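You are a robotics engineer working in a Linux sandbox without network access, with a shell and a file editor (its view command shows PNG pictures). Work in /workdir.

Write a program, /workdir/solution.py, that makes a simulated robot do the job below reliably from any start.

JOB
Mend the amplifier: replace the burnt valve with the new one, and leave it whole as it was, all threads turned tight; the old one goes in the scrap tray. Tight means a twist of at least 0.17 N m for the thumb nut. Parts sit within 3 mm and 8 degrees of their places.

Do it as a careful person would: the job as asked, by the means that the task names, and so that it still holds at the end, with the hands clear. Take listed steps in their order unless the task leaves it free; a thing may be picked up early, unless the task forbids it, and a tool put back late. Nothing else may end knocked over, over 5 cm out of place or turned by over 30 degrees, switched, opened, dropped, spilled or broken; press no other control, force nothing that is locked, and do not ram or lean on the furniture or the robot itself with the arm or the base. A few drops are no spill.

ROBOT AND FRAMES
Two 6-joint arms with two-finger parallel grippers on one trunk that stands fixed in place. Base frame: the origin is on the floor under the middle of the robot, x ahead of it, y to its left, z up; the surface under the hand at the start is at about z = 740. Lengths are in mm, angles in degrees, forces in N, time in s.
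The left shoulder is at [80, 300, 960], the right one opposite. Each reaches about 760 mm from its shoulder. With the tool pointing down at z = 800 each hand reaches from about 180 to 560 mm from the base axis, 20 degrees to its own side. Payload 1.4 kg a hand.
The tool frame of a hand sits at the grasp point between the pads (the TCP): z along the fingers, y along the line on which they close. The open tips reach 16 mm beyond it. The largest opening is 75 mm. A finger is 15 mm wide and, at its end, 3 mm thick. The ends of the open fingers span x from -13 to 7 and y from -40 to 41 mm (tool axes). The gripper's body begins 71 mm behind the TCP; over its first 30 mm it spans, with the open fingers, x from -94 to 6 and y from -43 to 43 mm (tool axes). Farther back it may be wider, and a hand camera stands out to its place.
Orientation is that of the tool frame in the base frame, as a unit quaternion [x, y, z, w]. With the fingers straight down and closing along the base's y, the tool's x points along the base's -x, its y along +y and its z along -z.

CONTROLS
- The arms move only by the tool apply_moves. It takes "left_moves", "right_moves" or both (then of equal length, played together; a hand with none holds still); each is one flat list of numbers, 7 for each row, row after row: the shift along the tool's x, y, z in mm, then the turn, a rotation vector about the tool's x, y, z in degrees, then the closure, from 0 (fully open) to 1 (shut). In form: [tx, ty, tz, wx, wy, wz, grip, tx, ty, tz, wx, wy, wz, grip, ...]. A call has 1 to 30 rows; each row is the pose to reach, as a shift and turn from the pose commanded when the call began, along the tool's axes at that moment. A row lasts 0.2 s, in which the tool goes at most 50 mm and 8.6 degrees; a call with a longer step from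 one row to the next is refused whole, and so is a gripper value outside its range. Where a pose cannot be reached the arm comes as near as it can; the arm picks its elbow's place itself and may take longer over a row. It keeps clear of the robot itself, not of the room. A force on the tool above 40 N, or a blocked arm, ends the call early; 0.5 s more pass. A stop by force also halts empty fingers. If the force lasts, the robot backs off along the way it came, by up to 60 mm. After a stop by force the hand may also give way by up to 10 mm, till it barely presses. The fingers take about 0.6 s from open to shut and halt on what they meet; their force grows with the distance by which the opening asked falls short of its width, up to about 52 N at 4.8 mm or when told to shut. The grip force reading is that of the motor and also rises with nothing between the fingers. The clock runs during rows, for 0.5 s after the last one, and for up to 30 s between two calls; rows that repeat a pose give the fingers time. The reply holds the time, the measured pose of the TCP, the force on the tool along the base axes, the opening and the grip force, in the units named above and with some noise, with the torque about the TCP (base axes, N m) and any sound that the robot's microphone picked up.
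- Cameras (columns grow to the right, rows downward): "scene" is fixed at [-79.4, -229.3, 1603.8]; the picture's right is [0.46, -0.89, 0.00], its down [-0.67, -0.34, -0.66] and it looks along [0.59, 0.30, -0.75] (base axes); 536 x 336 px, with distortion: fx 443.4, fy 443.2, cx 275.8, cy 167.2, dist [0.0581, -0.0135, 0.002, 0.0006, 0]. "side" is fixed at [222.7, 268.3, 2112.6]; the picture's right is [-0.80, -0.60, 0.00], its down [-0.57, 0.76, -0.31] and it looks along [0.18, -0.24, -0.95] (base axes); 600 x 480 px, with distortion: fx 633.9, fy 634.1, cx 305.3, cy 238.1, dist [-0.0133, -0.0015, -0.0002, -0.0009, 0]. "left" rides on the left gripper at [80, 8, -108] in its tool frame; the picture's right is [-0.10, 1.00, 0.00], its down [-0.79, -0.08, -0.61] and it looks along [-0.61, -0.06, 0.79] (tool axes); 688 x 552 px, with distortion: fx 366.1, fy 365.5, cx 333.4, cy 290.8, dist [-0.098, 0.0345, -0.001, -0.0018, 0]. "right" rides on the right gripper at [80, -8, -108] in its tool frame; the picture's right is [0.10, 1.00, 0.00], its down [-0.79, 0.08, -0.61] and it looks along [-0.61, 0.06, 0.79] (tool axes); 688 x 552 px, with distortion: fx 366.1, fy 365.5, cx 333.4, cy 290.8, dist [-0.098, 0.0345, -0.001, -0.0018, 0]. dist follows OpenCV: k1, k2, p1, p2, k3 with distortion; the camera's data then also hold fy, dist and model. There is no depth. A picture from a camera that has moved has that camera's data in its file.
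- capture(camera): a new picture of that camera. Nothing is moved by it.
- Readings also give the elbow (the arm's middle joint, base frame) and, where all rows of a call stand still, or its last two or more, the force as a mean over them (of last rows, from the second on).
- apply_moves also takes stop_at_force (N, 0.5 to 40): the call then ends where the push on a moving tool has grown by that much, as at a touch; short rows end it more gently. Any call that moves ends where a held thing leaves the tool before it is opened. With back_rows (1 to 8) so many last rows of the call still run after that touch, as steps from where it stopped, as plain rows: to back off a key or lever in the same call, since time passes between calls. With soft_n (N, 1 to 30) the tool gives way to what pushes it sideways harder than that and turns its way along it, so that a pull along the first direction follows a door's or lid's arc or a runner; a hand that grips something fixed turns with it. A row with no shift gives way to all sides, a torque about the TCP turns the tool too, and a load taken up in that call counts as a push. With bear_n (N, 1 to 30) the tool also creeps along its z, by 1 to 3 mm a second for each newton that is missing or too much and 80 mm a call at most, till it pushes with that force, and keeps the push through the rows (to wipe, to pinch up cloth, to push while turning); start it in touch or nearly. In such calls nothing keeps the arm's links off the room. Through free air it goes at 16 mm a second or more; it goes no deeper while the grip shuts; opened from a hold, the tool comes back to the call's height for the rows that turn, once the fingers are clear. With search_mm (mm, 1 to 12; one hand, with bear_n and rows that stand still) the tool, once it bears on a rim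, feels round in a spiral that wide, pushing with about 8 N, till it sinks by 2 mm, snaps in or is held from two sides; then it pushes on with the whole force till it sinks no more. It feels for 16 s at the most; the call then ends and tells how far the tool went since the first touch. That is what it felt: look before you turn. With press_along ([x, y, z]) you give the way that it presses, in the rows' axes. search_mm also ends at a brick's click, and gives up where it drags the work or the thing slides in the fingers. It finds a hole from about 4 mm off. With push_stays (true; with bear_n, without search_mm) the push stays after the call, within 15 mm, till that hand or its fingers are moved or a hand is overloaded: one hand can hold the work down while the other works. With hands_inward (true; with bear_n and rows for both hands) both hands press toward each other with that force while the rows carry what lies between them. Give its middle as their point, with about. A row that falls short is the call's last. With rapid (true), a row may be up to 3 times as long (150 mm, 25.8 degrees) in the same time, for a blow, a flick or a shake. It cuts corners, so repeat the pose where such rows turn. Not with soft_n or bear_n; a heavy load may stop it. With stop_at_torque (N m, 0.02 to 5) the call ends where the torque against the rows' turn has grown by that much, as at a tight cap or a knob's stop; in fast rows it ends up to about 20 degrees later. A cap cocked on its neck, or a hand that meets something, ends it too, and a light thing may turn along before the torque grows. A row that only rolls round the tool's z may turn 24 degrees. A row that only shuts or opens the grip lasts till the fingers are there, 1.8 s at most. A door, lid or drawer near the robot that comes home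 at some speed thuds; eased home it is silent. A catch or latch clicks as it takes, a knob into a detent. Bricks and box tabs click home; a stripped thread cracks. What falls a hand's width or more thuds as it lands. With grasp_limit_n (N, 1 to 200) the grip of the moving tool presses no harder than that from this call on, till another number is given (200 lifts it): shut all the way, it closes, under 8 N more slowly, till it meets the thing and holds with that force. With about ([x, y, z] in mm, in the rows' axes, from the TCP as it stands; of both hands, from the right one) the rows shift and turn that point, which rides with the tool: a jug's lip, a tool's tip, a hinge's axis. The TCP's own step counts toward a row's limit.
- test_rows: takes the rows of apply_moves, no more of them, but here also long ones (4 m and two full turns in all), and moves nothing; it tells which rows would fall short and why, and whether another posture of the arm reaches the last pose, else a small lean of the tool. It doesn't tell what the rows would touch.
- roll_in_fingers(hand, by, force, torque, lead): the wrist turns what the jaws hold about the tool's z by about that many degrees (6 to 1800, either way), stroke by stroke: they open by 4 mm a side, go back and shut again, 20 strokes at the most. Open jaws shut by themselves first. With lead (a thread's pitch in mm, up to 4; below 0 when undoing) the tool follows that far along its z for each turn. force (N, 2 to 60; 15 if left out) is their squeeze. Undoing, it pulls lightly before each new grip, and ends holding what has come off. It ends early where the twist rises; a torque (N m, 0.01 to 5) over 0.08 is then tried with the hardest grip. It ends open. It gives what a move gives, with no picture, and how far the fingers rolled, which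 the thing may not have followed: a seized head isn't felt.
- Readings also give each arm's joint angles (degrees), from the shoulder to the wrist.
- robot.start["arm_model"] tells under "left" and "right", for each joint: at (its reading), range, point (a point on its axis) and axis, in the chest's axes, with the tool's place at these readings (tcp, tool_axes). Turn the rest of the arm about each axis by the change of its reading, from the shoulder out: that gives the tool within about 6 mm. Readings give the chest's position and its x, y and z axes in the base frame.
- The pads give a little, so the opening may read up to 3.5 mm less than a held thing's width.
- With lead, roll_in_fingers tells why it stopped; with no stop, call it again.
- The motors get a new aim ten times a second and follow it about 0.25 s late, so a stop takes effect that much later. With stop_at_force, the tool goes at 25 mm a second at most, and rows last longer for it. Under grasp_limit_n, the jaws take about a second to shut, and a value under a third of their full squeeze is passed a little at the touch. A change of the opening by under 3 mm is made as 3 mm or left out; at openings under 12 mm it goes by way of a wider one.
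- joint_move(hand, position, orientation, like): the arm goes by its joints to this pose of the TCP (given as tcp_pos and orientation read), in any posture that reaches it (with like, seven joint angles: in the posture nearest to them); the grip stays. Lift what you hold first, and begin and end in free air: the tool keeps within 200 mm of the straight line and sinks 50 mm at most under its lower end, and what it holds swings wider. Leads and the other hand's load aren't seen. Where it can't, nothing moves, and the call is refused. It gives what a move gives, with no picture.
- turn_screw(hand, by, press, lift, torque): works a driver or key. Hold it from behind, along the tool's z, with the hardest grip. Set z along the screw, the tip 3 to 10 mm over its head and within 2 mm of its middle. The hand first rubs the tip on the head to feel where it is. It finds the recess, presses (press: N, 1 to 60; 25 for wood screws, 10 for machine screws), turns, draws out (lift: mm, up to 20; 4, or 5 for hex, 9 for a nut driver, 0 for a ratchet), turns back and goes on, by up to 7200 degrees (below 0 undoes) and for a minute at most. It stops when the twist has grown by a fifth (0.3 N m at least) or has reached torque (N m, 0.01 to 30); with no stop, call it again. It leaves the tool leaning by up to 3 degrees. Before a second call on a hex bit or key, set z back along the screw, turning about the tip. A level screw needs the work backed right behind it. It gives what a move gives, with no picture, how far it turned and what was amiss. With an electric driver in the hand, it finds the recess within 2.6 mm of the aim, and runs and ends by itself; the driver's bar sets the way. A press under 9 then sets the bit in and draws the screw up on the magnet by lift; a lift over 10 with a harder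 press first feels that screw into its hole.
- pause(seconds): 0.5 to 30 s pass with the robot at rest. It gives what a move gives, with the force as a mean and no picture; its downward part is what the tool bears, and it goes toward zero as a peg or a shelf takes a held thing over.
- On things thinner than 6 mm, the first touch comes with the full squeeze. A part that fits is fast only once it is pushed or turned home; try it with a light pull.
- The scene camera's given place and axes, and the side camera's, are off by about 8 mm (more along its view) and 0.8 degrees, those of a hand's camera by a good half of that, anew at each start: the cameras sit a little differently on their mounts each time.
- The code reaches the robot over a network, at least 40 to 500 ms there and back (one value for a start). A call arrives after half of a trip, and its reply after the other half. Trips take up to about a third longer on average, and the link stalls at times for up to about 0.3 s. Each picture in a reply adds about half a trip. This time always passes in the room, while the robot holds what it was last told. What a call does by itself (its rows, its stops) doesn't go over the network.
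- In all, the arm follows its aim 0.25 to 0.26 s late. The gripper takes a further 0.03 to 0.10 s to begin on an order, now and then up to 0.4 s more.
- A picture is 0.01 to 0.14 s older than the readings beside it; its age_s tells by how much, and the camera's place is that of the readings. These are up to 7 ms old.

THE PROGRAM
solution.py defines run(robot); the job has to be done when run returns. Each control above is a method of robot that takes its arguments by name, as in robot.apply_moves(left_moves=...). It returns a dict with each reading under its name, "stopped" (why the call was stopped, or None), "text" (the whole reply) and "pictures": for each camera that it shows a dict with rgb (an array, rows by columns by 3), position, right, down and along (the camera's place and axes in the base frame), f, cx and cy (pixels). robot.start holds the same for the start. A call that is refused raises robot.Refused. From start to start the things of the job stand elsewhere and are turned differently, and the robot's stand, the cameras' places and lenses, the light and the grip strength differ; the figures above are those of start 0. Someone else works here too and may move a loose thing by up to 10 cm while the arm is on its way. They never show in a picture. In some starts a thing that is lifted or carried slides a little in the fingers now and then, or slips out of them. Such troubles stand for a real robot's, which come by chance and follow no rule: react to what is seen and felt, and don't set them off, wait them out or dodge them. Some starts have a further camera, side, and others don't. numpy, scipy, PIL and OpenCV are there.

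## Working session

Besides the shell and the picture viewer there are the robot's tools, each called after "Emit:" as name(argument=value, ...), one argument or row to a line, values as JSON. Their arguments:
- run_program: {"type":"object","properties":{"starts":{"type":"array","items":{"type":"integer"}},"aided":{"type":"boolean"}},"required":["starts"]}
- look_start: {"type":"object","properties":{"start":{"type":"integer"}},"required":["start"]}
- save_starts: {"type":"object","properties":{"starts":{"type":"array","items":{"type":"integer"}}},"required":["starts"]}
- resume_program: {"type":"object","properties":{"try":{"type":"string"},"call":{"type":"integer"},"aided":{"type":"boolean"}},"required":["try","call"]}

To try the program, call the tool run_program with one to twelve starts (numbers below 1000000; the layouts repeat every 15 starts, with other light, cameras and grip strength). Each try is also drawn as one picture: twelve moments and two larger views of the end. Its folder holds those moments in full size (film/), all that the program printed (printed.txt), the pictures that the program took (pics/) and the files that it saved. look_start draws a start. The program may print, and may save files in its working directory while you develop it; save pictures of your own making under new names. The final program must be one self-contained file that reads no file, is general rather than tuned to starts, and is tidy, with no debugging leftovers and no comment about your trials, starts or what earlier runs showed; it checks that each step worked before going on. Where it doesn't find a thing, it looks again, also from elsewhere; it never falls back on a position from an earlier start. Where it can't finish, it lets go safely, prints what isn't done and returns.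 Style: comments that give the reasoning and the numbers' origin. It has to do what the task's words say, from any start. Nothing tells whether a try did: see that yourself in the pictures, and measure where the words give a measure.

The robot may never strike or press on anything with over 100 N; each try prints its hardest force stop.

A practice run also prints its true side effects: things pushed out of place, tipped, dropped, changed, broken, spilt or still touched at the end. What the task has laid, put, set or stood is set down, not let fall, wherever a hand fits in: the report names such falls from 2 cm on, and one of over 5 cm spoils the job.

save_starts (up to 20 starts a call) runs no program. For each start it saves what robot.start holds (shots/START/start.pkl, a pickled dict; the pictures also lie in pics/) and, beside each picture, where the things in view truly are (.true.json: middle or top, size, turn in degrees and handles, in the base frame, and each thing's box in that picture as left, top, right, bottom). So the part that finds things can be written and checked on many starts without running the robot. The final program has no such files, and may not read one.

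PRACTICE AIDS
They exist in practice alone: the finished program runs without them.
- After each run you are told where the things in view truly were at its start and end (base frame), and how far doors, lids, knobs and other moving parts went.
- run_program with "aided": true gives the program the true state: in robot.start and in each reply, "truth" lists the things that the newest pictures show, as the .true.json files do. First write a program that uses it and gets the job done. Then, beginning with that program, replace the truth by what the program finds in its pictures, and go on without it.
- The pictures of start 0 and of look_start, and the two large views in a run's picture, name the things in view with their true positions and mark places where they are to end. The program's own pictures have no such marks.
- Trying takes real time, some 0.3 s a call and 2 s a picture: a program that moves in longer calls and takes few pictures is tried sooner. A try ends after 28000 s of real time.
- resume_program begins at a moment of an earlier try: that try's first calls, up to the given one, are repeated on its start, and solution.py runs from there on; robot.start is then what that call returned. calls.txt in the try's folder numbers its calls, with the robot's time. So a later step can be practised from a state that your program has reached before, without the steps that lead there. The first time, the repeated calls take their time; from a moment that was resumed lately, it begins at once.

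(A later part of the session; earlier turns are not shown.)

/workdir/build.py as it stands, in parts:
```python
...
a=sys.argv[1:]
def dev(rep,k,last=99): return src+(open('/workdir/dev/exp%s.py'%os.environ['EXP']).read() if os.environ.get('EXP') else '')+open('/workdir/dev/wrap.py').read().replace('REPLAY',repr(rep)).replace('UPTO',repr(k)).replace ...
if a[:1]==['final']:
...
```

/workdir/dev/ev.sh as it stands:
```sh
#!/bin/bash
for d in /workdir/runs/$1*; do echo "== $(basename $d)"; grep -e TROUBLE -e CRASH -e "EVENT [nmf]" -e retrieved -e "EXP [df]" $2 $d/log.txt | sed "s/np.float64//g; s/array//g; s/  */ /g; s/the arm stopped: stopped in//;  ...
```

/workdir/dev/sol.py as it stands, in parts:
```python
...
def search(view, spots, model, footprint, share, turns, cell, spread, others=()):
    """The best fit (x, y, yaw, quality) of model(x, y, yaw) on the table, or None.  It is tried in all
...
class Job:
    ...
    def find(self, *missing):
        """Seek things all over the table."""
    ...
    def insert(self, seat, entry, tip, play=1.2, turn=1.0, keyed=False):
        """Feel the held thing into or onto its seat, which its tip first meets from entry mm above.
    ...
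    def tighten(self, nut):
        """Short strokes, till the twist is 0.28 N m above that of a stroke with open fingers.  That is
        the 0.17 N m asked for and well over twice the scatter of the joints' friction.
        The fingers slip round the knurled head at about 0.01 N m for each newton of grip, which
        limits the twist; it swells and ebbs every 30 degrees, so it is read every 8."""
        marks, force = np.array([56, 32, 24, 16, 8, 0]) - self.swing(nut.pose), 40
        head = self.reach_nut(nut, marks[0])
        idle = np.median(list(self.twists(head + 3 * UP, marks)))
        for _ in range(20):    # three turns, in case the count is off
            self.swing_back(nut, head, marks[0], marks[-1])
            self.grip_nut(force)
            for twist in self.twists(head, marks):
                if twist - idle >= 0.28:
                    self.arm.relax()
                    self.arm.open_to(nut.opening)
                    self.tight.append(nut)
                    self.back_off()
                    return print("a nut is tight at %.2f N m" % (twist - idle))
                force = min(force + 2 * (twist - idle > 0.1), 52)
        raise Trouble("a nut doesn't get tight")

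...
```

```bash
cd /workdir; r=$(ls -d runs/072*); grep "EXP\|DROP\|spin\|twist\|stroke\|retrieved\|TROUBLE\|CRASH\|PRINT\|Trace\|Error\|EVENT" $r/log.txt | cut -c1-150 | sed 's/tilt.*yaw/yaw/'
```

```text
[713 1792s] stroke [-0.1   1.35  1.7 ] 22.7
[718 1808s] stroke [-0.51  2.04  2.31] 23.1
[723 1824s] stroke [-0.43  1.35  2.15] 22.9
[728 1841s] stroke [-0.37  1.33  2.13] 22.9
[733 1857s] stroke [-0.36  1.34  2.19] 22.9
[738 1874s] stroke [-0.37  1.37  2.07] 22.7
[742 1889s] stroke [-0.31  0.67  2.15] 22.5
[746 1904s] stroke [-0.21  0.79  2.22] 22.5
[751 1921s] stroke [0.03 1.43 2.01] 22.3
[756 1937s] stroke [-0.5   2.04  1.98] 22.3
[760 1953s] stroke [0.03 1.54 2.12] 22.3
[765 1970s] stroke [-0.46  1.38  1.96] 22.3
[769 1985s] stroke [-0.17 -0.1  10.79] 22.3
[791 2035s]   retrieved nut [-129.64 -110.33  749.66] off [-0.8 -2.  -0. ] z 747 yaw 35/0
[791 2035s] EXP off True
[813 2079s] DROP on stud
[816 2084s] TROUBLE forced drop ['replace_nut', 'start_nut', 'dropping']
[828 2107s]   retrieved nut [100.57  -0.49 905.7 ] off [ 0.6 -0.5  0.3] z 903 yaw 10/0
[835 2128s]   spin 90 0.49 4.71 [-0.31  1.19 -0.99] 23.1 off [ 0.5  0.2 -0.2] z 902 yaw -164/-134
[839 2142s]   spin 90 0.49 4.22 [-0.32  1.75 -1.11] 23.1 off [0.5 0.2 0.2] z 902 yaw 22/-134
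[843 2157s]   spin 90 0.49 3.74 [-0.89  2.56 -1.41] 22.5 off [ 0.5  0.2 -0.3] z 901 yaw -145/-134
[847 2171s]   spin 90 0.49 3.25 [-0.61  1.85 -1.69] 22.5 off [0.5 0.2 0.2] z 901 yaw 38/-134
[851 2186s]   spin 90 0.49 2.77 [-0.47  2.19 -1.87] 22.7 off [ 0.5  0.2 -0.3] z 900 yaw -140/-134
[855 2201s]   spin 90 0.49 2.28 [-0.12  0.91 -1.35] 22.9 off [0.5 0.2 0.2] z 900 yaw 44/-134
[860 2217s]   spin 90 0.49 1.79 [-0.49  2.32 -0.46] 23.1 off [ 0.5  0.2 -0.3] z 899 yaw -132/-134
[864 2231s]   spin 90 0.49 1.31 [-0.22  1.34 -2.33] 23.1 off [0.5 0.2 0.2] z 899 yaw 53/-134
[868 2246s]   spin 90 0.49 0.82 [-0.22  1.63 -1.53] 23.1 off [ 0.5  0.2 -0.4] z 898 yaw -119/-134
[872 2261s]   spin 90 0.49 0.33 [-0.44  1.47 -1.82] 22.5 off [0.5 0.2 0.1] z 898 yaw 71/-134
[880 2275s]   twist -58 0.08 [-1.73 -1.38 -1.39] 36.5 off [0.5 0.2 0.1] z 898 yaw 71/-134
[881 2276s]   twist -66 0.04 [-1.96 -0.85 -0.53] 36.5 off [0.5 0.2 0.1] z 898 yaw 71/-134
[882 2278s]   twist -74 0.0 [-2.17 -1.76 -1.25] 36.5 off [0.5 0.2 0.1] z 898 yaw 71/-134
[883 2279s]   twist -82 0.06 [-1.53 -1.45 -1.47] 36.5 off [0.5 0.2 0.1] z 898 yaw 71/-134
[884 2281s]   twist -90 0.04 [-2.38 -1.29 -1.72] 36.5 off [0.5 0.2 0.1] z 898 yaw 71/-134
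[888 2288s]   twist -58 0.11 [0.46 0.98 0.1 ] 22.9 off [0.5 0.2 0.1] z 898 yaw 47/-134
[889 2290s]   twist -66 0.07 [0.36 1.   0.2 ] 22.9 off [0.5 0.2 0.1] z 898 yaw 39/-134
[890 2292s]   twist -74 0.08 [0.34 0.93 0.1 ] 22.9 off [0.5 0.2 0.1] z 898 yaw 31/-134
[891 2293s]   twist -82 0.06 [0.26 1.09 0.04] 22.9 off [0.5 0.2 0.1] z 898 yaw 23/-134
[892 2295s]   twist -90 0.06 [ 0.14  1.06 -0.09] 22.9 off [0.5 0.2 0.1] z 898 yaw 15/-134
[896 2302s]   twist -58 0.09 [ 0.31  1.04 -0.07] 22.1 off [0.5 0.2 0.1] z 898 yaw -9/-134
[897 2304s]   twist -66 0.06 [ 0.16  1.07 -0.11] 22.1 off [ 0.5  0.2 -0.9] z 897 yaw -17/-134
[898 2305s]   twist -74 0.1 [ 0.24  1.17 -0.21] 22.1 off [ 0.5  0.2 -0.9] z 897 yaw -25/-134
[899 2307s]   twist -82 0.11 [ 0.09  1.21 -0.22] 22.1 off [ 0.5  0.2 -0.9] z 897 yaw -33/-134
[900 2308s]   twist -90 0.04 [ 0.03  1.14 -0.32] 22.1 off [ 0.5  0.2 -0.9] z 897 yaw -41/-134
[904 2316s]   twist -58 0.07 [0.62 0.89 0.64] 22.9 off [ 0.5  0.2 -0.9] z 897 yaw -65/-134
[905 2318s]   twist -66 0.11 [0.58 1.02 0.66] 22.9 off [ 0.5  0.2 -0.9] z 897 yaw -73/-134
[906 2319s]   twist -74 0.08 [0.51 1.06 0.53] 22.9 off [ 0.5  0.2 -0.9] z 897 yaw -81/-134
[907 2321s]   twist -82 0.06 [0.25 1.03 0.5 ] 22.9 off [ 0.5  0.2 -0.9] z 897 yaw -90/-134
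[908 2322s]   twist -90 0.04 [0.26 0.96 0.39] 22.9 off [ 0.5  0.2 -0.9] z 897 yaw -97/-134
[912 2330s]   twist -58 0.1 [ 0.71  0.77 -1.6 ] 22.3 off [ 0.5  0.2 -0.9] z 897 yaw -120/-134
[913 2331s]   twist -66 0.07 [ 0.62  0.74 -1.59] 22.3 off [ 0.5  0.2 -0.9] z 897 yaw -127/-134
[914 2333s]   twist -74 0.1 [ 0.56  0.8  -1.7 ] 22.3 off [ 0.5  0.2 -0.9] z 897 yaw -135/-134
[915 2334s]   twist -82 0.07 [ 0.26  0.64 -1.81] 22.3 off [ 0.5  0.2 -0.9] z 897 yaw -143/-134
[916 2336s]   twist -90 0.07 [ 0.11  0.71 -1.84] 22.3 off [ 0.5  0.2 -0.9] z 897 yaw -151/-134
[920 2344s]   twist -58 0.1 [ 0.18  1.08 -0.66] 22.9 off [ 0.5  0.2 -0.9] z 897 yaw -175/-134
[921 2345s]   twist -66 0.07 [ 0.27  1.03 -0.7 ] 22.9 off [ 0.5  0.2 -0.9] z 897 yaw 177/-134
[922 2347s]   twist -74 0.06 [ 0.14  1.23 -0.73] 22.9 off [ 0.5  0.2 -0.9] z 897 yaw 168/-134
[923 2348s]   twist -82 0.09 [-0.08  1.18 -0.66] 22.9 off [ 0.5  0.2 -0.9] z 897 yaw 161/-134
[924 2350s]   twist -90 0.07 [-0.16  1.43 -0.79] 22.9 off [ 0.5  0.2 -0.9] z 897 yaw 153/-134
[928 2357s]   twist -58 0.06 [ 0.15  1.17 -1.09] 22.3 off [ 0.5  0.2 -0.9] z 897 yaw 131/-134
[929 2359s]   twist -66 0.08 [ 0.23  1.41 -0.92] 22.3 off [ 0.5  0.2 -0.9] z 897 yaw 124/-134
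[930 2360s]   twist -74 0.07 [ 0.14  1.31 -1.43] 22.3 off [ 0.5  0.2 -0.9] z 897 yaw 116/-134
[931 2362s]   twist -82 0.12 [-0.3   1.25 -1.29] 22.3 off [ 0.5  0.2 -0.9] z 897 yaw 109/-134
[932 2364s]   twist -90 0.07 [-0.37  1.32 -1.47] 22.3 off [ 0.5  0.2 -0.9] z 897 yaw 100/-134
[936 2371s]   twist -58 0.09 [ 0.63  0.77 -0.5 ] 22.9 off [ 0.5  0.2 -0.9] z 897 yaw 76/-134
[937 2372s]   twist -66 0.1 [ 0.64  0.96 -0.5 ] 22.9 off [ 0.5  0.2 -0.9] z 897 yaw 68/-134
[938 2374s]   twist -74 0.12 [ 0.44  0.92 -0.59] 22.9 off [ 0.5  0.2 -0.9] z 897 yaw 60/-134
[939 2375s]   twist -82 0.09 [ 0.26  0.89 -0.65] 22.9 off [ 0.5  0.2 -0.9] z 897 yaw 51/-134
[940 2377s]   twist -90 0.07 [-0.01  0.91 -0.64] 22.9 off [ 0.5  0.2 -0.9] z 897 yaw 43/-134
[944 2384s]   twist -58 0.09 [ 0.32  1.02 -1.24] 22.5 off [ 0.5  0.2 -0.9] z 897 yaw 20/-134
[945 2386s]   twist -66 0.14 [ 0.42  1.05 -1.36] 22.5 off [ 0.5  0.2 -0.9] z 897 yaw 13/-134
[946 2387s]   twist -74 0.11 [ 0.2   1.27 -1.31] 22.3 off [ 0.5  0.2 -0.9] z 897 yaw 8/-134
[947 2389s]   twist -82 0.2 [-0.15  1.34 -1.38] 22.3 off [ 0.5  0.2 -0.9] z 897 yaw 1/-134
[948 2390s]   twist -90 0.23 [-0.07  1.34 -1.6 ] 22.3 off [ 0.5  0.2 -0.9] z 897 yaw -6/-134
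[952 2398s]   twist -58 0.19 [ 1.28  0.3  -1.18] 22.5 off [ 0.5  0.2 -0.9] z 897 yaw -16/-134
[953 2399s]   twist -66 0.36 [ 1.69 -0.16 -1.3 ] 21.8 off [ 0.5  0.2 -0.9] z 897 yaw -16/-134
[956 2404s] PRINT a nut is tight at 0.32 N m
[956 2404s] EXP on True
[967 2431s] stroke [0.8  1.5  1.23] 21.8
[973 2449s] stroke [ 1.78 -0.96  0.63] 22.7
[978 2466s] stroke [1.17 0.45 0.15] 23.1
[984 2484s] stroke [ 1.61 -0.55 -0.04] 22.1
[990 2502s] stroke [1.23 0.26 1.23] 22.3
[996 2520s] stroke [ 1.77 -0.96  1.43] 23.1
[1002 2538s] stroke [ 1.62 -0.35  0.02] 22.7
[1008 2556s] stroke [ 1.45 -0.5   0.87] 22.3
[1014 2575s] stroke [ 2.07 -1.57  0.45] 22.7
[1020 2593s] stroke [ 1.77 -1.21  0.3 ] 23.1
[1026 2611s] stroke [ 1.43 -0.42  0.02] 22.3
[1032 2629s] stroke [ 1.56 -0.23  0.2 ] 22.3
[1038 2647s] stroke [ 1.99 -0.86  0.24] 22.9
[1044 2666s] stroke [-1.12 -1.25  8.33] 22.9
[1064 2711s]   retrieved nut [-134.4  -113.01  749.65] off [-0.2 -3.3 -0. ] z 747 yaw -57/0
[1064 2711s] EXP off True
[1089 2761s] stroke [-0.75 -0.46  1.3 ] 22.9
[1099 2787s]   spin 85 0.46 5.42 [-1.32  1.55 -4.35] 22.5 off [-0.4  0.4 -1.2] z 902 yaw 54/-134
[1103 2803s]   spin 85 0.46 4.95 [-0.83  1.24 -1.03] 23.1 off [-0.4  0.4 -1.7] z 901 yaw -112/-134
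[1107 2819s]   spin 85 0.46 4.49 [-0.38  1.01 -0.79] 22.3 off [-0.4  0.4 -1.3] z 901 yaw 88/-134
[1111 2834s]   spin 85 0.46 4.03 [-0.62  1.85 -1.13] 23.1 off [-0.4  0.4 -0.8] z 901 yaw -79/-134
[1115 2850s]   spin 85 0.46 3.57 [ 0.23  1.11 -1.17] 22.3 off [-0.4  0.4 -1.3] z 900 yaw 123/-134
[1119 2866s]   spin 85 0.46 3.11 [-1.34  1.97 -1.97] 22.9 off [-0.4  0.4 -0.9] z 900 yaw -43/-134
[1123 2882s]   spin 85 0.46 2.64 [-0.78  1.23 -1.38] 22.7 off [-0.4  0.4 -1.4] z 899 yaw 153/-134
[1127 2899s]   spin 85 0.46 2.18 [ 0.39  1.17 -0.93] 22.5 off [-0.4  0.4 -0.9] z 899 yaw -15/-134
[1131 2914s]   spin 85 0.46 1.72 [-0.59  1.02 -1.09] 23.1 off [-0.4  0.4 -1.5] z 898 yaw 179/-134
[1136 2931s]   spin 85 0.46 1.26 [-1.14  1.68 -1.55] 22.3 off [-0.4  0.4 -1. ] z 898 yaw 16/-134
[1140 2946s]   spin 85 0.46 0.8 [-0.95  1.52 -0.83] 23.1 off [-0.4  0.4 -1.6] z 897 yaw -151/-134
[1144 2961s]   spin 85 0.46 0.33 [-0.86  1.49 -2.12] 22.7 off [-0.4  0.4 -1.1] z 897 yaw 46/-134
[1152 2980s]   twist -53 0.06 [-0.63 -1.65 -1.04] 35.7 off [-0.4  0.4 -1.1] z 897 yaw 46/-134
[1153 2982s]   twist -61 0.08 [ 0.16 -1.5  -0.58] 35.7 off [-0.4  0.4 -1.1] z 897 yaw 46/-134
[1154 2984s]   twist -69 0.08 [-0.79 -1.77 -0.26] 35.7 off [-0.4  0.4 -1.1] z 897 yaw 46/-134
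[1155 2985s]   twist -77 0.02 [-1.34 -2.01 -0.77] 35.7 off [-0.4  0.4 -1.1] z 897 yaw 46/-134
[1156 2987s]   twist -85 0.06 [-1.26 -2.14 -0.71] 35.7 off [-0.4  0.4 -1.1] z 897 yaw 46/-134
[1160 2994s]   twist -53 0.04 [-0.41  1.09 -1.56] 22.9 off [-0.4  0.4 -1.1] z 897 yaw 22/-134
[1161 2996s]   twist -61 0.06 [-0.59  1.37 -1.85] 22.9 off [-0.4  0.4 -1.1] z 897 yaw 14/-134
[1162 2997s]   twist -69 0.12 [-0.33  1.41 -1.81] 22.9 off [-0.4  0.4 -1.1] z 897 yaw 6/-134
[1163 2999s]   twist -77 0.07 [-0.03  1.4  -1.4 ] 22.9 off [-0.4  0.4 -1.1] z 897 yaw -2/-134
[1164 3000s]   twist -85 0.04 [-0.39  1.22 -1.51] 22.9 off [-0.4  0.4 -1.1] z 897 yaw -10/-134
[1168 3008s]   twist -53 0.06 [-0.43  1.06 -1.3 ] 22.5 off [-0.4  0.4 -1.1] z 897 yaw -33/-134
[1169 3010s]   twist -61 0.08 [-0.39  1.   -1.31] 22.5 off [-0.4  0.4 -1.1] z 897 yaw -40/-134
[1170 3011s]   twist -69 0.07 [-0.35  1.1  -1.62] 22.5 off [-0.4  0.4 -1.1] z 897 yaw -48/-134
[1171 3013s]   twist -77 0.12 [-0.48  1.11 -1.51] 22.3 off [-0.4  0.4 -1.1] z 897 yaw -54/-134
[1172 3015s]   twist -85 0.18 [-0.29  1.14 -1.39] 22.3 off [-0.4  0.4 -1.1] z 897 yaw -61/-134
[1176 3022s]   twist -53 0.34 [ 0.07  0.62 -1.64] 22.9 off [-0.4  0.4 -1.1] z 897 yaw -83/-134
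[1179 3026s] PRINT a nut is tight at 0.28 N m
[1179 3026s] EXP on True
[1180 3032s] PRINT The amplifier is mended.
```

```bash
cd /workdir; python3 - <<'EOF'
import sys;sys.path.insert(0,'/workdir/dev');from ed import *
sub('60_nuts','''        """Short strokes, till the twist is 0.28 N m above that of a stroke with open fingers.  That is
        the 0.17 N m asked for and well over twice the scatter of the joints' friction.
''','''        """Short strokes, till the twist is 0.3 N m above that of a stroke with open fingers.  That is the
        0.17 N m asked for, 0.03 for the thread's drag and three times the scatter of the joints' friction.
''')
sub('60_nuts','if twist - idle >= 0.28:','if twist - idle >= 0.3:')
EOF
python3 build.py; python3 dev/lint.py
```

```text
undefined KEEP in __init__
unused globals set()
attr? __dict__ 952
attr? append 1675
unused attrs set()
long lines []
```

Emit:
run_program(
  starts=[303,229,222,206,309,310],
  aided=true,
)

```text
start 303: the program ran to its end; ended at 1784 s after 657 calls; force stops 0; side effects: none; picture: runs/073_start303/film.png
truly, at the start (base frame, mm): valve cage middle [471.0, 130.0, 860.0], turned -90.0 degrees; preamp valve middle [471.0, 190.0, 821.0], turned -90.0 degrees; new valve middle [363.0, 336.0, 755.0], turned -65.0 degrees; rectifier valve middle [471.0, 70.0, 826.0], turned -90.0 degrees; thumb nut middle [471.0, 231.0, 897.0], turned -90.0 degrees; thumb nut middle [471.0, 29.0, 897.0], turned -90.0 degrees; burnt valve middle [471.0, 130.0, 831.0], turned -90.0 degrees; amp scrap top [587.0, 348.0, 744.0], turned -104.0 degrees; cream bobbin middle [477.0, -246.0, 746.0], turned -90.0 degrees; black bobbin middle [477.0, -364.0, 746.0], turned -90.0 degrees; amplifier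 volume knob middle [426.0, 120.0, 775.0], turned to -135.0 degrees (shut -135.0, open 135.0); amplifier chassis middle [503.0, 130.0, 822.0], turned -90.0 degrees; scrap tray middle [587.0, 348.0, 753.0], turned -104.0 degrees; brass base plate middle [490.0, -108.0, 760.0], turned -90.0 degrees; amplifier tone knob middle [426.0, 72.0, 775.0], turned to -135.0 degrees (shut -135.0, open 135.0); red bar magnet middle [559.0, -108.0, 752.0], turned -90.0 degrees
truly, at the end (base frame, mm): valve cage middle [470.0, 130.0, 860.0], turned -90.0 degrees; preamp valve middle [471.0, 190.0, 821.0], turned -90.0 degrees; new valve middle [471.0, 130.0, 831.0], turned -88.0 degrees; rectifier valve middle [471.0, 70.0, 826.0], turned -90.0 degrees; thumb nut middle [471.0, 231.0, 897.0], turned -37.0 degrees; thumb nut middle [471.0, 29.0, 897.0], turned -135.0 degrees; burnt valve middle [597.0, 334.0, 759.0], turned -90.0 degrees; amp scrap top [587.0, 348.0, 744.0], turned -104.0 degrees; cream bobbin middle [477.0, -246.0, 746.0], turned -90.0 degrees; black bobbin middle [477.0, -364.0, 746.0], turned -90.0 degrees; amplifier volume knob middle [426.0, 120.0, 775.0], turned to -135.0 degrees (shut -135.0, open 135.0); brass base plate middle [490.0, -108.0, 760.0], turned -90.0 degrees; amplifier chassis middle [503.0, 130.0, 822.0], turned -90.0 degrees; amplifier tone knob middle [426.0, 72.0, 775.0], turned to -135.0 degrees (shut -135.0, open 135.0); red bar magnet middle [559.0, -108.0, 752.0], turned -90.0 degrees; scrap tray middle [587.0, 348.0, 753.0], turned -104.0 degrees
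truly, parts that move: amplifier volume knob turns from -135 (shut) to 135 (open) degrees: -135 at the start, -135 to -135 on the way, -135 at the end; amplifier tone knob turns from -135 (shut) to 135 (open) degrees: -135 at the start, -135 to -135 on the way, -135 at the end
screwing on a nut: the arm stopped: stopped in row 7 (left hand): the held thing left the tool; the commanded pose is now the measured one
a nut is tight at 0.40 N m
a nut is tight at 0.40 N m
The amplifier is mended.

start 229: the program ran to its end; ended at 1526 s after 594 calls; force stops 0; side effects: none; picture: runs/073_start229/film.png
truly, at the start (base frame, mm): valve cage middle [471.0, 230.0, 860.0], turned -90.0 degrees; preamp valve middle [471.0, 290.0, 821.0], turned -90.0 degrees; new valve middle [394.0, 358.0, 755.0], turned 175.0 degrees; rectifier valve middle [471.0, 170.0, 826.0], turned -90.0 degrees; thumb nut middle [471.0, 331.0, 897.0], turned -90.0 degrees; thumb nut middle [471.0, 129.0, 897.0], turned -90.0 degrees; burnt valve middle [471.0, 230.0, 831.0], turned -90.0 degrees; amp scrap top [545.0, 430.0, 744.0], turned -93.0 degrees; black bobbin middle [477.0, -264.0, 746.0], turned -90.0 degrees; cream bobbin middle [477.0, -146.0, 746.0], turned -90.0 degrees; brass base plate middle [490.0, -8.0, 760.0], turned -90.0 degrees; red bar magnet middle [559.0, -8.0, 752.0], turned -90.0 degrees; blue bar magnet middle [601.0, -8.0, 752.0], turned -90.0 degrees; bass pickup cover middle [670.0, -12.0, 750.0], turned -90.0 degrees; scrap tray middle [545.0, 430.0, 753.0], turned -93.0 degrees; amplifier volume knob middle [426.0, 220.0, 775.0], turned to -135.0 degrees (shut -135.0, open 135.0)
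truly, at the end (base frame, mm): valve cage middle [470.0, 230.0, 860.0], turned -90.0 degrees; preamp valve middle [471.0, 290.0, 821.0], turned -90.0 degrees; new valve middle [471.0, 230.0, 831.0], turned -91.0 degrees; rectifier valve middle [471.0, 170.0, 826.0], turned -90.0 degrees; thumb nut middle [471.0, 331.0, 897.0], turned 167.0 degrees; thumb nut middle [471.0, 129.0, 897.0], turned -136.0 degrees; burnt valve middle [551.0, 411.0, 759.0], turned 83.0 degrees; amp scrap top [545.0, 430.0, 744.0], turned -93.0 degrees; amplifier volume knob middle [426.0, 220.0, 775.0], turned to -135.0 degrees (shut -135.0, open 135.0); black bobbin middle [477.0, -264.0, 746.0], turned -90.0 degrees; amplifier tone knob middle [426.0, 172.0, 775.0], turned to -135.0 degrees (shut -135.0, open 135.0); amplifier chassis middle [503.0, 230.0, 822.0], turned -90.0 degrees; cream bobbin middle [477.0, -146.0, 746.0], turned -90.0 degrees; scrap tray middle [545.0, 430.0, 753.0], turned -93.0 degrees; brass base plate middle [490.0, -8.0, 760.0], turned -90.0 degrees; red bar magnet middle [559.0, -8.0, 752.0], turned -90.0 degrees
truly, parts that move: amplifier volume knob turns from -135 (shut) to 135 (open) degrees: -135 at the start, -135 to -135 on the way, -135 at the end; amplifier tone knob turns from -135 (shut) to 135 (open) degrees: -135 at the start, -135 to -135 on the way, -135 at the end
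taking off a nut: the arm stopped: stopped in row 8 (left hand): the held thing left the tool; the commanded pose is now the measured one
a nut is tight at 0.51 N m
a nut is tight at 0.45 N m
The amplifier is mended.

start 222: the program ran to its end; ended at 1549 s after 562 calls; force stops 0; side effects: none; picture: runs/073_start222/film.png
truly, at the start (base frame, mm): valve cage middle [421.0, 180.0, 860.0], turned -90.0 degrees; preamp valve middle [421.0, 240.0, 821.0], turned -90.0 degrees; new valve middle [346.0, 298.0, 755.0], turned 174.0 degrees; rectifier valve middle [421.0, 120.0, 826.0], turned -90.0 degrees; thumb nut middle [421.0, 281.0, 897.0], turned -90.0 degrees; thumb nut middle [421.0, 79.0, 897.0], turned -90.0 degrees; burnt valve middle [421.0, 180.0, 831.0], turned -90.0 degrees; amp scrap top [557.0, 405.0, 744.0], turned -85.0 degrees; black bobbin middle [427.0, -314.0, 746.0], turned -90.0 degrees; cream bobbin middle [427.0, -196.0, 746.0], turned -90.0 degrees; amplifier volume knob middle [376.0, 170.0, 775.0], turned to -135.0 degrees (shut -135.0, open 135.0); amplifier chassis middle [453.0, 180.0, 822.0], turned -90.0 degrees; amplifier tone knob middle [376.0, 122.0, 775.0], turned to -135.0 degrees (shut -135.0, open 135.0); brass base plate middle [440.0, -58.0, 760.0], turned -90.0 degrees; red bar magnet middle [509.0, -58.0, 752.0], turned -90.0 degrees; scrap tray middle [557.0, 405.0, 753.0], turned -85.0 degrees
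truly, at the end (base frame, mm): valve cage middle [420.0, 179.0, 860.0], turned -90.0 degrees; preamp valve middle [421.0, 240.0, 821.0], turned -90.0 degrees; new valve middle [421.0, 180.0, 831.0], turned -89.0 degrees; rectifier valve middle [421.0, 120.0, 826.0], turned -90.0 degrees; thumb nut middle [421.0, 281.0, 897.0], turned -38.0 degrees; thumb nut middle [421.0, 79.0, 897.0], turned 148.0 degrees; burnt valve middle [564.0, 399.0, 759.0], turned 61.0 degrees; amp scrap top [557.0, 405.0, 744.0], turned -85.0 degrees; black bobbin middle [427.0, -314.0, 746.0], turned -90.0 degrees; amplifier volume knob middle [376.0, 170.0, 775.0], turned to -135.0 degrees (shut -135.0, open 135.0); cream bobbin middle [427.0, -196.0, 746.0], turned -90.0 degrees; amplifier chassis middle [453.0, 180.0, 822.0], turned -90.0 degrees; amplifier tone knob middle [376.0, 122.0, 775.0], turned to -135.0 degrees (shut -135.0, open 135.0); brass base plate middle [440.0, -58.0, 760.0], turned -90.0 degrees; scrap tray middle [557.0, 405.0, 753.0], turned -85.0 degrees; red bar magnet middle [509.0, -58.0, 752.0], turned -90.0 degrees
truly, parts that move: amplifier volume knob turns from -135 (shut) to 135 (open) degrees: -135 at the start, -135 to -135 on the way, -135 at the end; amplifier tone knob turns from -135 (shut) to 135 (open) degrees: -135 at the start, -135 to -135 on the way, -135 at the end
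a nut is tight at 0.30 N m
a nut is tight at 0.34 N m
The amplifier is mended.

start 206: the program ran to its end; ended at 1704 s after 696 calls; force stops 0; side effects: none; picture: runs/073_start206/film.png
truly, at the start (base frame, mm): valve cage middle [425.0, -170.0, 860.0], turned -135.0 degrees; preamp valve middle [467.0, -128.0, 821.0], turned -135.0 degrees; new valve middle [537.0, 53.0, 755.0], turned 32.0 degrees; rectifier valve middle [383.0, -213.0, 826.0], turned -135.0 degrees; thumb nut middle [496.0, -99.0, 897.0], turned -135.0 degrees; thumb nut middle [354.0, -242.0, 897.0], turned -135.0 degrees; burnt valve middle [425.0, -170.0, 831.0], turned -135.0 degrees; amp scrap top [684.0, -104.0, 744.0], turned -156.0 degrees; amplifier chassis middle [448.0, -193.0, 822.0], turned -135.0 degrees; amplifier tone knob middle [352.0, -180.0, 775.0], turned to -135.0 degrees (shut -135.0, open 135.0); red bar magnet middle [319.0, -401.0, 752.0], turned -135.0 degrees; amplifier volume knob middle [386.0, -146.0, 775.0], turned to -135.0 degrees (shut -135.0, open 135.0); brass base plate middle [270.0, -352.0, 760.0], turned -135.0 degrees; blue bar magnet middle [349.0, -431.0, 752.0], turned -135.0 degrees; bass pickup cover middle [395.0, -482.0, 750.0], turned -135.0 degrees; cream bobbin middle [163.0, -441.0, 746.0], turned -135.0 degrees
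truly, at the end (base frame, mm): valve cage middle [424.0, -171.0, 860.0], turned -135.0 degrees; preamp valve middle [467.0, -128.0, 821.0], turned -135.0 degrees; new valve middle [425.0, -170.0, 831.0], turned -134.0 degrees; rectifier valve middle [383.0, -213.0, 826.0], turned -135.0 degrees; thumb nut middle [496.0, -99.0, 897.0], turned -177.0 degrees; thumb nut middle [354.0, -242.0, 897.0], turned -84.0 degrees; burnt valve middle [701.0, -110.0, 759.0], turned 15.0 degrees; amp scrap top [684.0, -104.0, 744.0], turned -156.0 degrees; brass base plate middle [270.0, -352.0, 760.0], turned -135.0 degrees; amplifier tone knob middle [352.0, -180.0, 775.0], turned to -135.0 degrees (shut -135.0, open 135.0); red bar magnet middle [319.0, -401.0, 752.0], turned -135.0 degrees; amplifier chassis middle [448.0, -193.0, 822.0], turned -135.0 degrees; blue bar magnet middle [349.0, -431.0, 752.0], turned -135.0 degrees; amplifier volume knob middle [386.0, -146.0, 775.0], turned to -135.0 degrees (shut -135.0, open 135.0); bass pickup cover middle [395.0, -482.0, 750.0], turned -135.0 degrees; cream bobbin middle [163.0, -441.0, 746.0], turned -135.0 degrees
truly, parts that move: amplifier tone knob turns from -135 (shut) to 135 (open) degrees: -135 at the start, -135 to -135 on the way, -135 at the end; amplifier volume knob turns from -135 (shut) to 135 (open) degrees: -135 at the start, -135 to -135 on the way, -135 at the end
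a nut is tight at 0.39 N m
a nut is tight at 0.37 N m
The amplifier is mended.

start 309: the program ran to its end; ended at 1464 s after 615 calls; force stops 0; side effects: none; picture: runs/073_start309/film.png
truly, at the start (base frame, mm): valve cage middle [425.0, -241.0, 860.0], turned -135.0 degrees; preamp valve middle [467.0, -199.0, 821.0], turned -135.0 degrees; new valve middle [457.0, -106.0, 755.0], turned -107.0 degrees; rectifier valve middle [383.0, -284.0, 826.0], turned -135.0 degrees; thumb nut middle [496.0, -170.0, 897.0], turned -135.0 degrees; thumb nut middle [354.0, -313.0, 897.0], turned -135.0 degrees; burnt valve middle [425.0, -241.0, 831.0], turned -135.0 degrees; amp scrap top [643.0, -157.0, 744.0], turned -124.0 degrees; cream bobbin middle [163.0, -511.0, 746.0], turned -135.0 degrees; black bobbin middle [80.0, -595.0, 746.0], turned -135.0 degrees; brass base plate middle [270.0, -423.0, 760.0], turned -135.0 degrees; red bar magnet middle [319.0, -472.0, 752.0], turned -135.0 degrees; blue bar magnet middle [349.0, -501.0, 752.0], turned -135.0 degrees; bass pickup cover middle [395.0, -553.0, 750.0], turned -135.0 degrees; amplifier tone knob middle [352.0, -250.0, 775.0], turned to -135.0 degrees (shut -135.0, open 135.0); leaflet middle [434.0, -802.0, 873.0], turned -135.0 degrees
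truly, at the end (base frame, mm): valve cage middle [424.0, -241.0, 860.0], turned -135.0 degrees; preamp valve middle [467.0, -199.0, 821.0], turned -135.0 degrees; new valve middle [425.0, -241.0, 831.0], turned -136.0 degrees; rectifier valve middle [383.0, -284.0, 826.0], turned -135.0 degrees; thumb nut middle [496.0, -170.0, 897.0], turned -165.0 degrees; thumb nut middle [354.0, -313.0, 897.0], turned 111.0 degrees; burnt valve middle [658.0, -155.0, 759.0], turned 36.0 degrees; amp scrap top [643.0, -157.0, 744.0], turned -124.0 degrees; amplifier tone knob middle [352.0, -250.0, 775.0], turned to -135.0 degrees (shut -135.0, open 135.0); amplifier volume knob middle [386.0, -216.0, 775.0], turned to -135.0 degrees (shut -135.0, open 135.0); amplifier chassis middle [448.0, -264.0, 822.0], turned -135.0 degrees; brass base plate middle [270.0, -423.0, 760.0], turned -135.0 degrees; red bar magnet middle [319.0, -472.0, 752.0], turned -135.0 degrees; blue bar magnet middle [349.0, -501.0, 752.0], turned -135.0 degrees; cream bobbin middle [163.0, -511.0, 746.0], turned -135.0 degrees; bass pickup cover middle [395.0, -553.0, 750.0], turned -135.0 degrees
truly, parts that move: amplifier tone knob turns from -135 (shut) to 135 (open) degrees: -135 at the start, -135 to -135 on the way, -135 at the end; amplifier volume knob turns from -135 (shut) to 135 (open) degrees: -135 at the start, -135 to -135 on the way, -135 at the end
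a nut is tight at 0.45 N m
a nut is tight at 0.45 N m
The amplifier is mended.

start 310: the program ran to its end; ended at 1806 s after 699 calls; force stops 0; side effects: none; picture: runs/073_start310/film.png
truly, at the start (base frame, mm): valve cage middle [425.0, -170.0, 860.0], turned -135.0 degrees; preamp valve middle [467.0, -128.0, 821.0], turned -135.0 degrees; new valve middle [402.0, -28.0, 755.0], turned -163.0 degrees; rectifier valve middle [383.0, -213.0, 826.0], turned -135.0 degrees; thumb nut middle [496.0, -99.0, 897.0], turned -135.0 degrees; thumb nut middle [354.0, -242.0, 897.0], turned -135.0 degrees; burnt valve middle [425.0, -170.0, 831.0], turned -135.0 degrees; amp scrap top [542.0, 54.0, 744.0], turned 94.0 degrees; amplifier chassis middle [448.0, -193.0, 822.0], turned -135.0 degrees; amplifier tone knob middle [352.0, -180.0, 775.0], turned to -135.0 degrees (shut -135.0, open 135.0); red bar magnet middle [319.0, -401.0, 752.0], turned -135.0 degrees; amplifier volume knob middle [386.0, -146.0, 775.0], turned to -135.0 degrees (shut -135.0, open 135.0); brass base plate middle [270.0, -352.0, 760.0], turned -135.0 degrees; blue bar magnet middle [349.0, -431.0, 752.0], turned -135.0 degrees; bass pickup cover middle [395.0, -482.0, 750.0], turned -135.0 degrees; leaflet middle [755.0, -311.0, 873.0], turned -117.0 degrees
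truly, at the end (base frame, mm): valve cage middle [424.0, -171.0, 860.0], turned -135.0 degrees; preamp valve middle [467.0, -128.0, 821.0], turned -135.0 degrees; new valve middle [425.0, -170.0, 831.0], turned -135.0 degrees; rectifier valve middle [383.0, -213.0, 826.0], turned -135.0 degrees; thumb nut middle [496.0, -99.0, 897.0], turned -156.0 degrees; thumb nut middle [354.0, -242.0, 897.0], turned -88.0 degrees; burnt valve middle [549.0, 45.0, 759.0], turned 111.0 degrees; amp scrap top [542.0, 54.0, 744.0], turned 94.0 degrees; brass base plate middle [270.0, -352.0, 760.0], turned -135.0 degrees; amplifier tone knob middle [352.0, -180.0, 775.0], turned to -135.0 degrees (shut -135.0, open 135.0); red bar magnet middle [319.0, -401.0, 752.0], turned -135.0 degrees; blue bar magnet middle [349.0, -431.0, 752.0], turned -135.0 degrees; amplifier chassis middle [448.0, -193.0, 822.0], turned -135.0 degrees; amplifier volume knob middle [386.0, -146.0, 775.0], turned to -135.0 degrees (shut -135.0, open 135.0); bass pickup cover middle [395.0, -482.0, 750.0], turned -135.0 degrees; cream bobbin middle [163.0, -441.0, 746.0], turned -135.0 degrees
truly, parts that move: amplifier tone knob turns from -135 (shut) to 135 (open) degrees: -135 at the start, -135 to -135 on the way, -135 at the end; amplifier volume knob turns from -135 (shut) to 135 (open) degrees: -135 at the start, -135 to -135 on the way, -135 at the end
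putting back the cage: the arm stopped: stopped in row 7 (right hand): the held thing left the tool; the commanded pose is now the measured one
a nut is tight at 0.35 N m
a nut is tight at 0.37 N m
The amplifier is mended.
```

```bash
cd /workdir; cat > dev/tw.py <<'EOF'
import glob,re,sys
import numpy as np
for f in sorted(glob.glob('/workdir/runs/%s*/log.txt'%sys.argv[1])):
    cur=[];half=None
    for l in open(f):
        m=re.search(r'\]   twist (-?\d+) ([-\d.]+) \[.*?\] ([\d.]+).*yaw (-?\d+)/',l)
        if m: cur.append([float(x) for x in m.groups()])
        m=re.search(r'\]   spin (\d+)',l)
        if m: half=m[1]
        if ('a nut is tight' in l or 'TROUBLE' in l) and cur:
            c=np.array(cur); t=c[5:,1]; y=c[5:,3]
            on=next((i for i in range(len(t)) if t[i]-np.median(c[:5,1])>0.1),len(t)-1)
            print(f.split('/')[-2],half,'idle',c[:5,1],'free %.2f+-%.2f'%(t[:max(on-1,1)].mean(),t[:max(on-1,1)].std()),'n',len(t),'last',t[on-1:],'yaw',(y[on-1:]-y[-1]+180)%360-180,l[l.find(']')+2:].strip()[:70][6:]); cur=[]
EOF
python3 dev/tw.py 073; sh dev/ev.sh 073 | cut -c1-200
```

```text
073_start206 90 idle [0.05 0.06 0.05 0.06 0.02] free 0.08+-0.02 n 12 last [0.12 0.32 0.44] yaw [30.  7.  0.] a nut is tight at 0.39 N m
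073_start206 85 idle [0.08 0.04 0.04 0.09 0.04] free 0.09+-0.02 n 12 last [0.1  0.15 0.21 0.23 0.13 0.41] yaw [34. 26. 18. 11.  1.  0.] a nut is tight at 0.37 N m
073_start222 90 idle [0.03 0.09 0.07 0.07 0.03] free 0.09+-0.02 n 13 last [0.07 0.24 0.3  0.37] yaw [35. 13.  6.  0.] a nut is tight at 0.30 N m
073_start222 90 idle [0.08 0.09 0.05 0.04 0.04] free 0.09+-0.01 n 13 last [0.09 0.27 0.33 0.39] yaw [37. 14.  7.  0.] a nut is tight at 0.34 N m
073_start229 80 idle [0.07 0.01 0.05 0.08 0.08] free 0.07+-0.01 n 11 last [0.13 0.18 0.23 0.58] yaw [31. 24. 17.  0.] a nut is tight at 0.51 N m
073_start229 90 idle [0.05 0.06 0.04 0.06 0.05] free 0.09+-0.03 n 11 last [0.13 0.17 0.5 ] yaw [27. 20.  0.] a nut is tight at 0.45 N m
073_start303 60 idle [0.08 0.06 0.04 0.08 0.09] free 0.08+-0.03 n 11 last [0.17 0.24 0.48] yaw [26. 19.  0.] a nut is tight at 0.40 N m
073_start303 90 idle [0.06 0.03 0.04 0.05 0.03] free 0.08+-0.02 n 12 last [0.1  0.16 0.31 0.44] yaw [28. 21.  6.  0.] a nut is tight at 0.40 N m
073_start309 90 idle [0.06 0.07 0.07 0.07 0.07] free 0.07+-0.02 n 13 last [0.13 0.28 0.36 0.52] yaw [36. 14.  6.  0.] a nut is tight at 0.45 N m
073_start309 75 idle [0.08 0.08 0.08 0.03 0.04] free 0.10+-0.03 n 11 last [0.18 0.2  0.29 0.37 0.53] yaw [30. 22. 14.  6.  0.] a nut is tight at 0.45 N m
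073_start310 90 idle [0.03 0.06 0.08 0.08 0.02] free 0.09+-0.02 n 12 last [0.14 0.17 0.34 0.41] yaw [26. 18.  5.  0.] a nut is tight at 0.35 N m
073_start310 65 idle [0.06 0.04 0.05 0.07 0.07] free 0.09+-0.03 n 11 last [0.12 0.2  0.23 0.32 0.43] yaw [29. 21. 14.  6.  0.] a nut is tight at 0.37 N m
== 073_start206
[229 570s] retrieved nut [ -8.59 -110.84 750.5 ] off [-0.7 -0.5 0. ] z 747 tilt 0/0.0 yaw -18/0
[344 870s] retrieved nut [-176.72 -110.6 753.54] off [-0.7 -2.2 -3. ] z 747 tilt 0/0.0 yaw -158/0
== 073_start222
[153 438s] retrieved nut [ 118.54 -113.14 750.5 ] off [ 0.1 0.5 -0. ] z 747 tilt 0/0.0 yaw 137/0
[232 711s] retrieved nut [238.36 -97.24 750.5 ] off [ 0.2 0.4 -0. ] z 747 tilt 0/0.0 yaw -69/0
== 073_start229
[150 419s] EVENT nut at [433.1 34.2 747. ] tilt 0
[150 419s] TROUBLE  row 8 (left hand): the held thing left the tool [remove_nut, park_nut, put_down, set_down, carry_nut, travel, travel, run_joints, send]
[166 462s] retrieved nut [199.19 -45.92 750.5 ] off [0.9 0.2 0. ] z 747 tilt 0/0.0 yaw -90/0
[239 702s] retrieved nut [ -89.25 -128.66 750.5 ] off [ 0.7 -0.2 0. ] z 747 tilt 0/0.0 yaw -176/0
== 073_start303
[172 520s] retrieved nut [207.56 -53.44 750.5 ] off [0.4 0.6 0. ] z 747 tilt 0/0.0 yaw -99/0
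[265 796s] retrieved nut [ 56.11 -113.45 750.5 ] off [0.5 0.1 0. ] z 747 tilt 0/0.0 yaw -78/0
[395 1082s] TROUBLE  row 7 (left hand): the held thing left the tool [replace_nut, start_nut, rise, line, follow, run_joints, send]
[409 1112s] retrieved nut [206.69 -55.29 749.91] off [-0.1 -0.3 0. ] z 747 tilt 0/0.0 yaw -102/0
== 073_start309
[132 343s] retrieved nut [ -25.41 -113.51 750.5 ] off [ 1.3 -0.2 0. ] z 747 tilt 0/0.0 yaw -162/0
[221 613s] retrieved nut [-207.15 -112.3 750.5 ] off [ 0.9 -0.9 0. ] z 747 tilt 0/0.0 yaw -112/0
== 073_start310
[165 445s] retrieved nut [ -72.06 -111.17 750.5 ] off [ 0.7 -0.6 0. ] z 747 tilt 0/0.0 yaw -21/0
[260 781s] retrieved nut [-130.42 -140.53 750.5 ] off [ 0.2 -0.6 0. ] z 747 tilt 0/0.0 yaw -114/0
[410 1104s] TROUBLE  row 7 (right hand): the held thing left the tool [replace_cage, lower_cage, carry_cage, line, follow, run_joints, send]
[421 1125s] retrieved cage [ 21.4 -182.03 825.07] off [ 0.3 0.1 -1.8] z 804 tilt 0/0.7 yaw -101/-100
```

```bash
cd /workdir; python3 build.py final; cp solution.py dev/final_ctx15.py; md5sum solution.py; grep -n "LOG\|SHOW\|TRUE(\|truth\|open(" solution.py | grep -v "def open_\|\.open_" ; awk 'length>120' solution.py | wc -l; python3 -m py_compile solution.py && echo ok; diff dev/final_ctx14.py solution.py | grep '^>' | cut -c3- | sed -n 1,200p | grep -n '#\|"""' ; for r in runs/*; do echo ${r##*start}; done | sort -n | uniq | tail -14 | xargs
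```

```text
8bc9173abd275608791293f13f7fcd0a  solution.py
0
ok
1:STUD_LEAD, THREAD = 8.9, 6.1    # a nut slides this far down a stud, and is then screwed down this far, 1 mm a turn
3:        """Half the widest stroke that the joints allow round a nut that stands so."""
6:        """Bring the open fingers round a nut on its stud.  Returns its head as it appears from this posture.
7:        That holds the arm's errors too, so the nut's own pose, whose height counts its turns, stays as it is."""
13:        """Open and go back to a stroke's start, a little higher so that the tips don't drag."""
18:        for stroke in range(9 * 180 // half):    # nine turns are half as many again as the thread has
19:            self.grip_nut(25 if stroke else 52)    # the hardest grip, to break it loose
26:        """Spin a nut down in long strokes till a third of a turn is left.  Fingers that went on slipping
27:        round a seated nut for the rest of such a stroke would work their way off its head."""
47:        """The twist read at each mark of a stroke."""
53:        """Short strokes, till the twist is 0.3 N m above that of a stroke with open fingers.  That is the
58:        for _ in range(20):    # three turns, in case the count is off
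238 253 300 301 302 303 304 305 306 307 308 309 310 311
```

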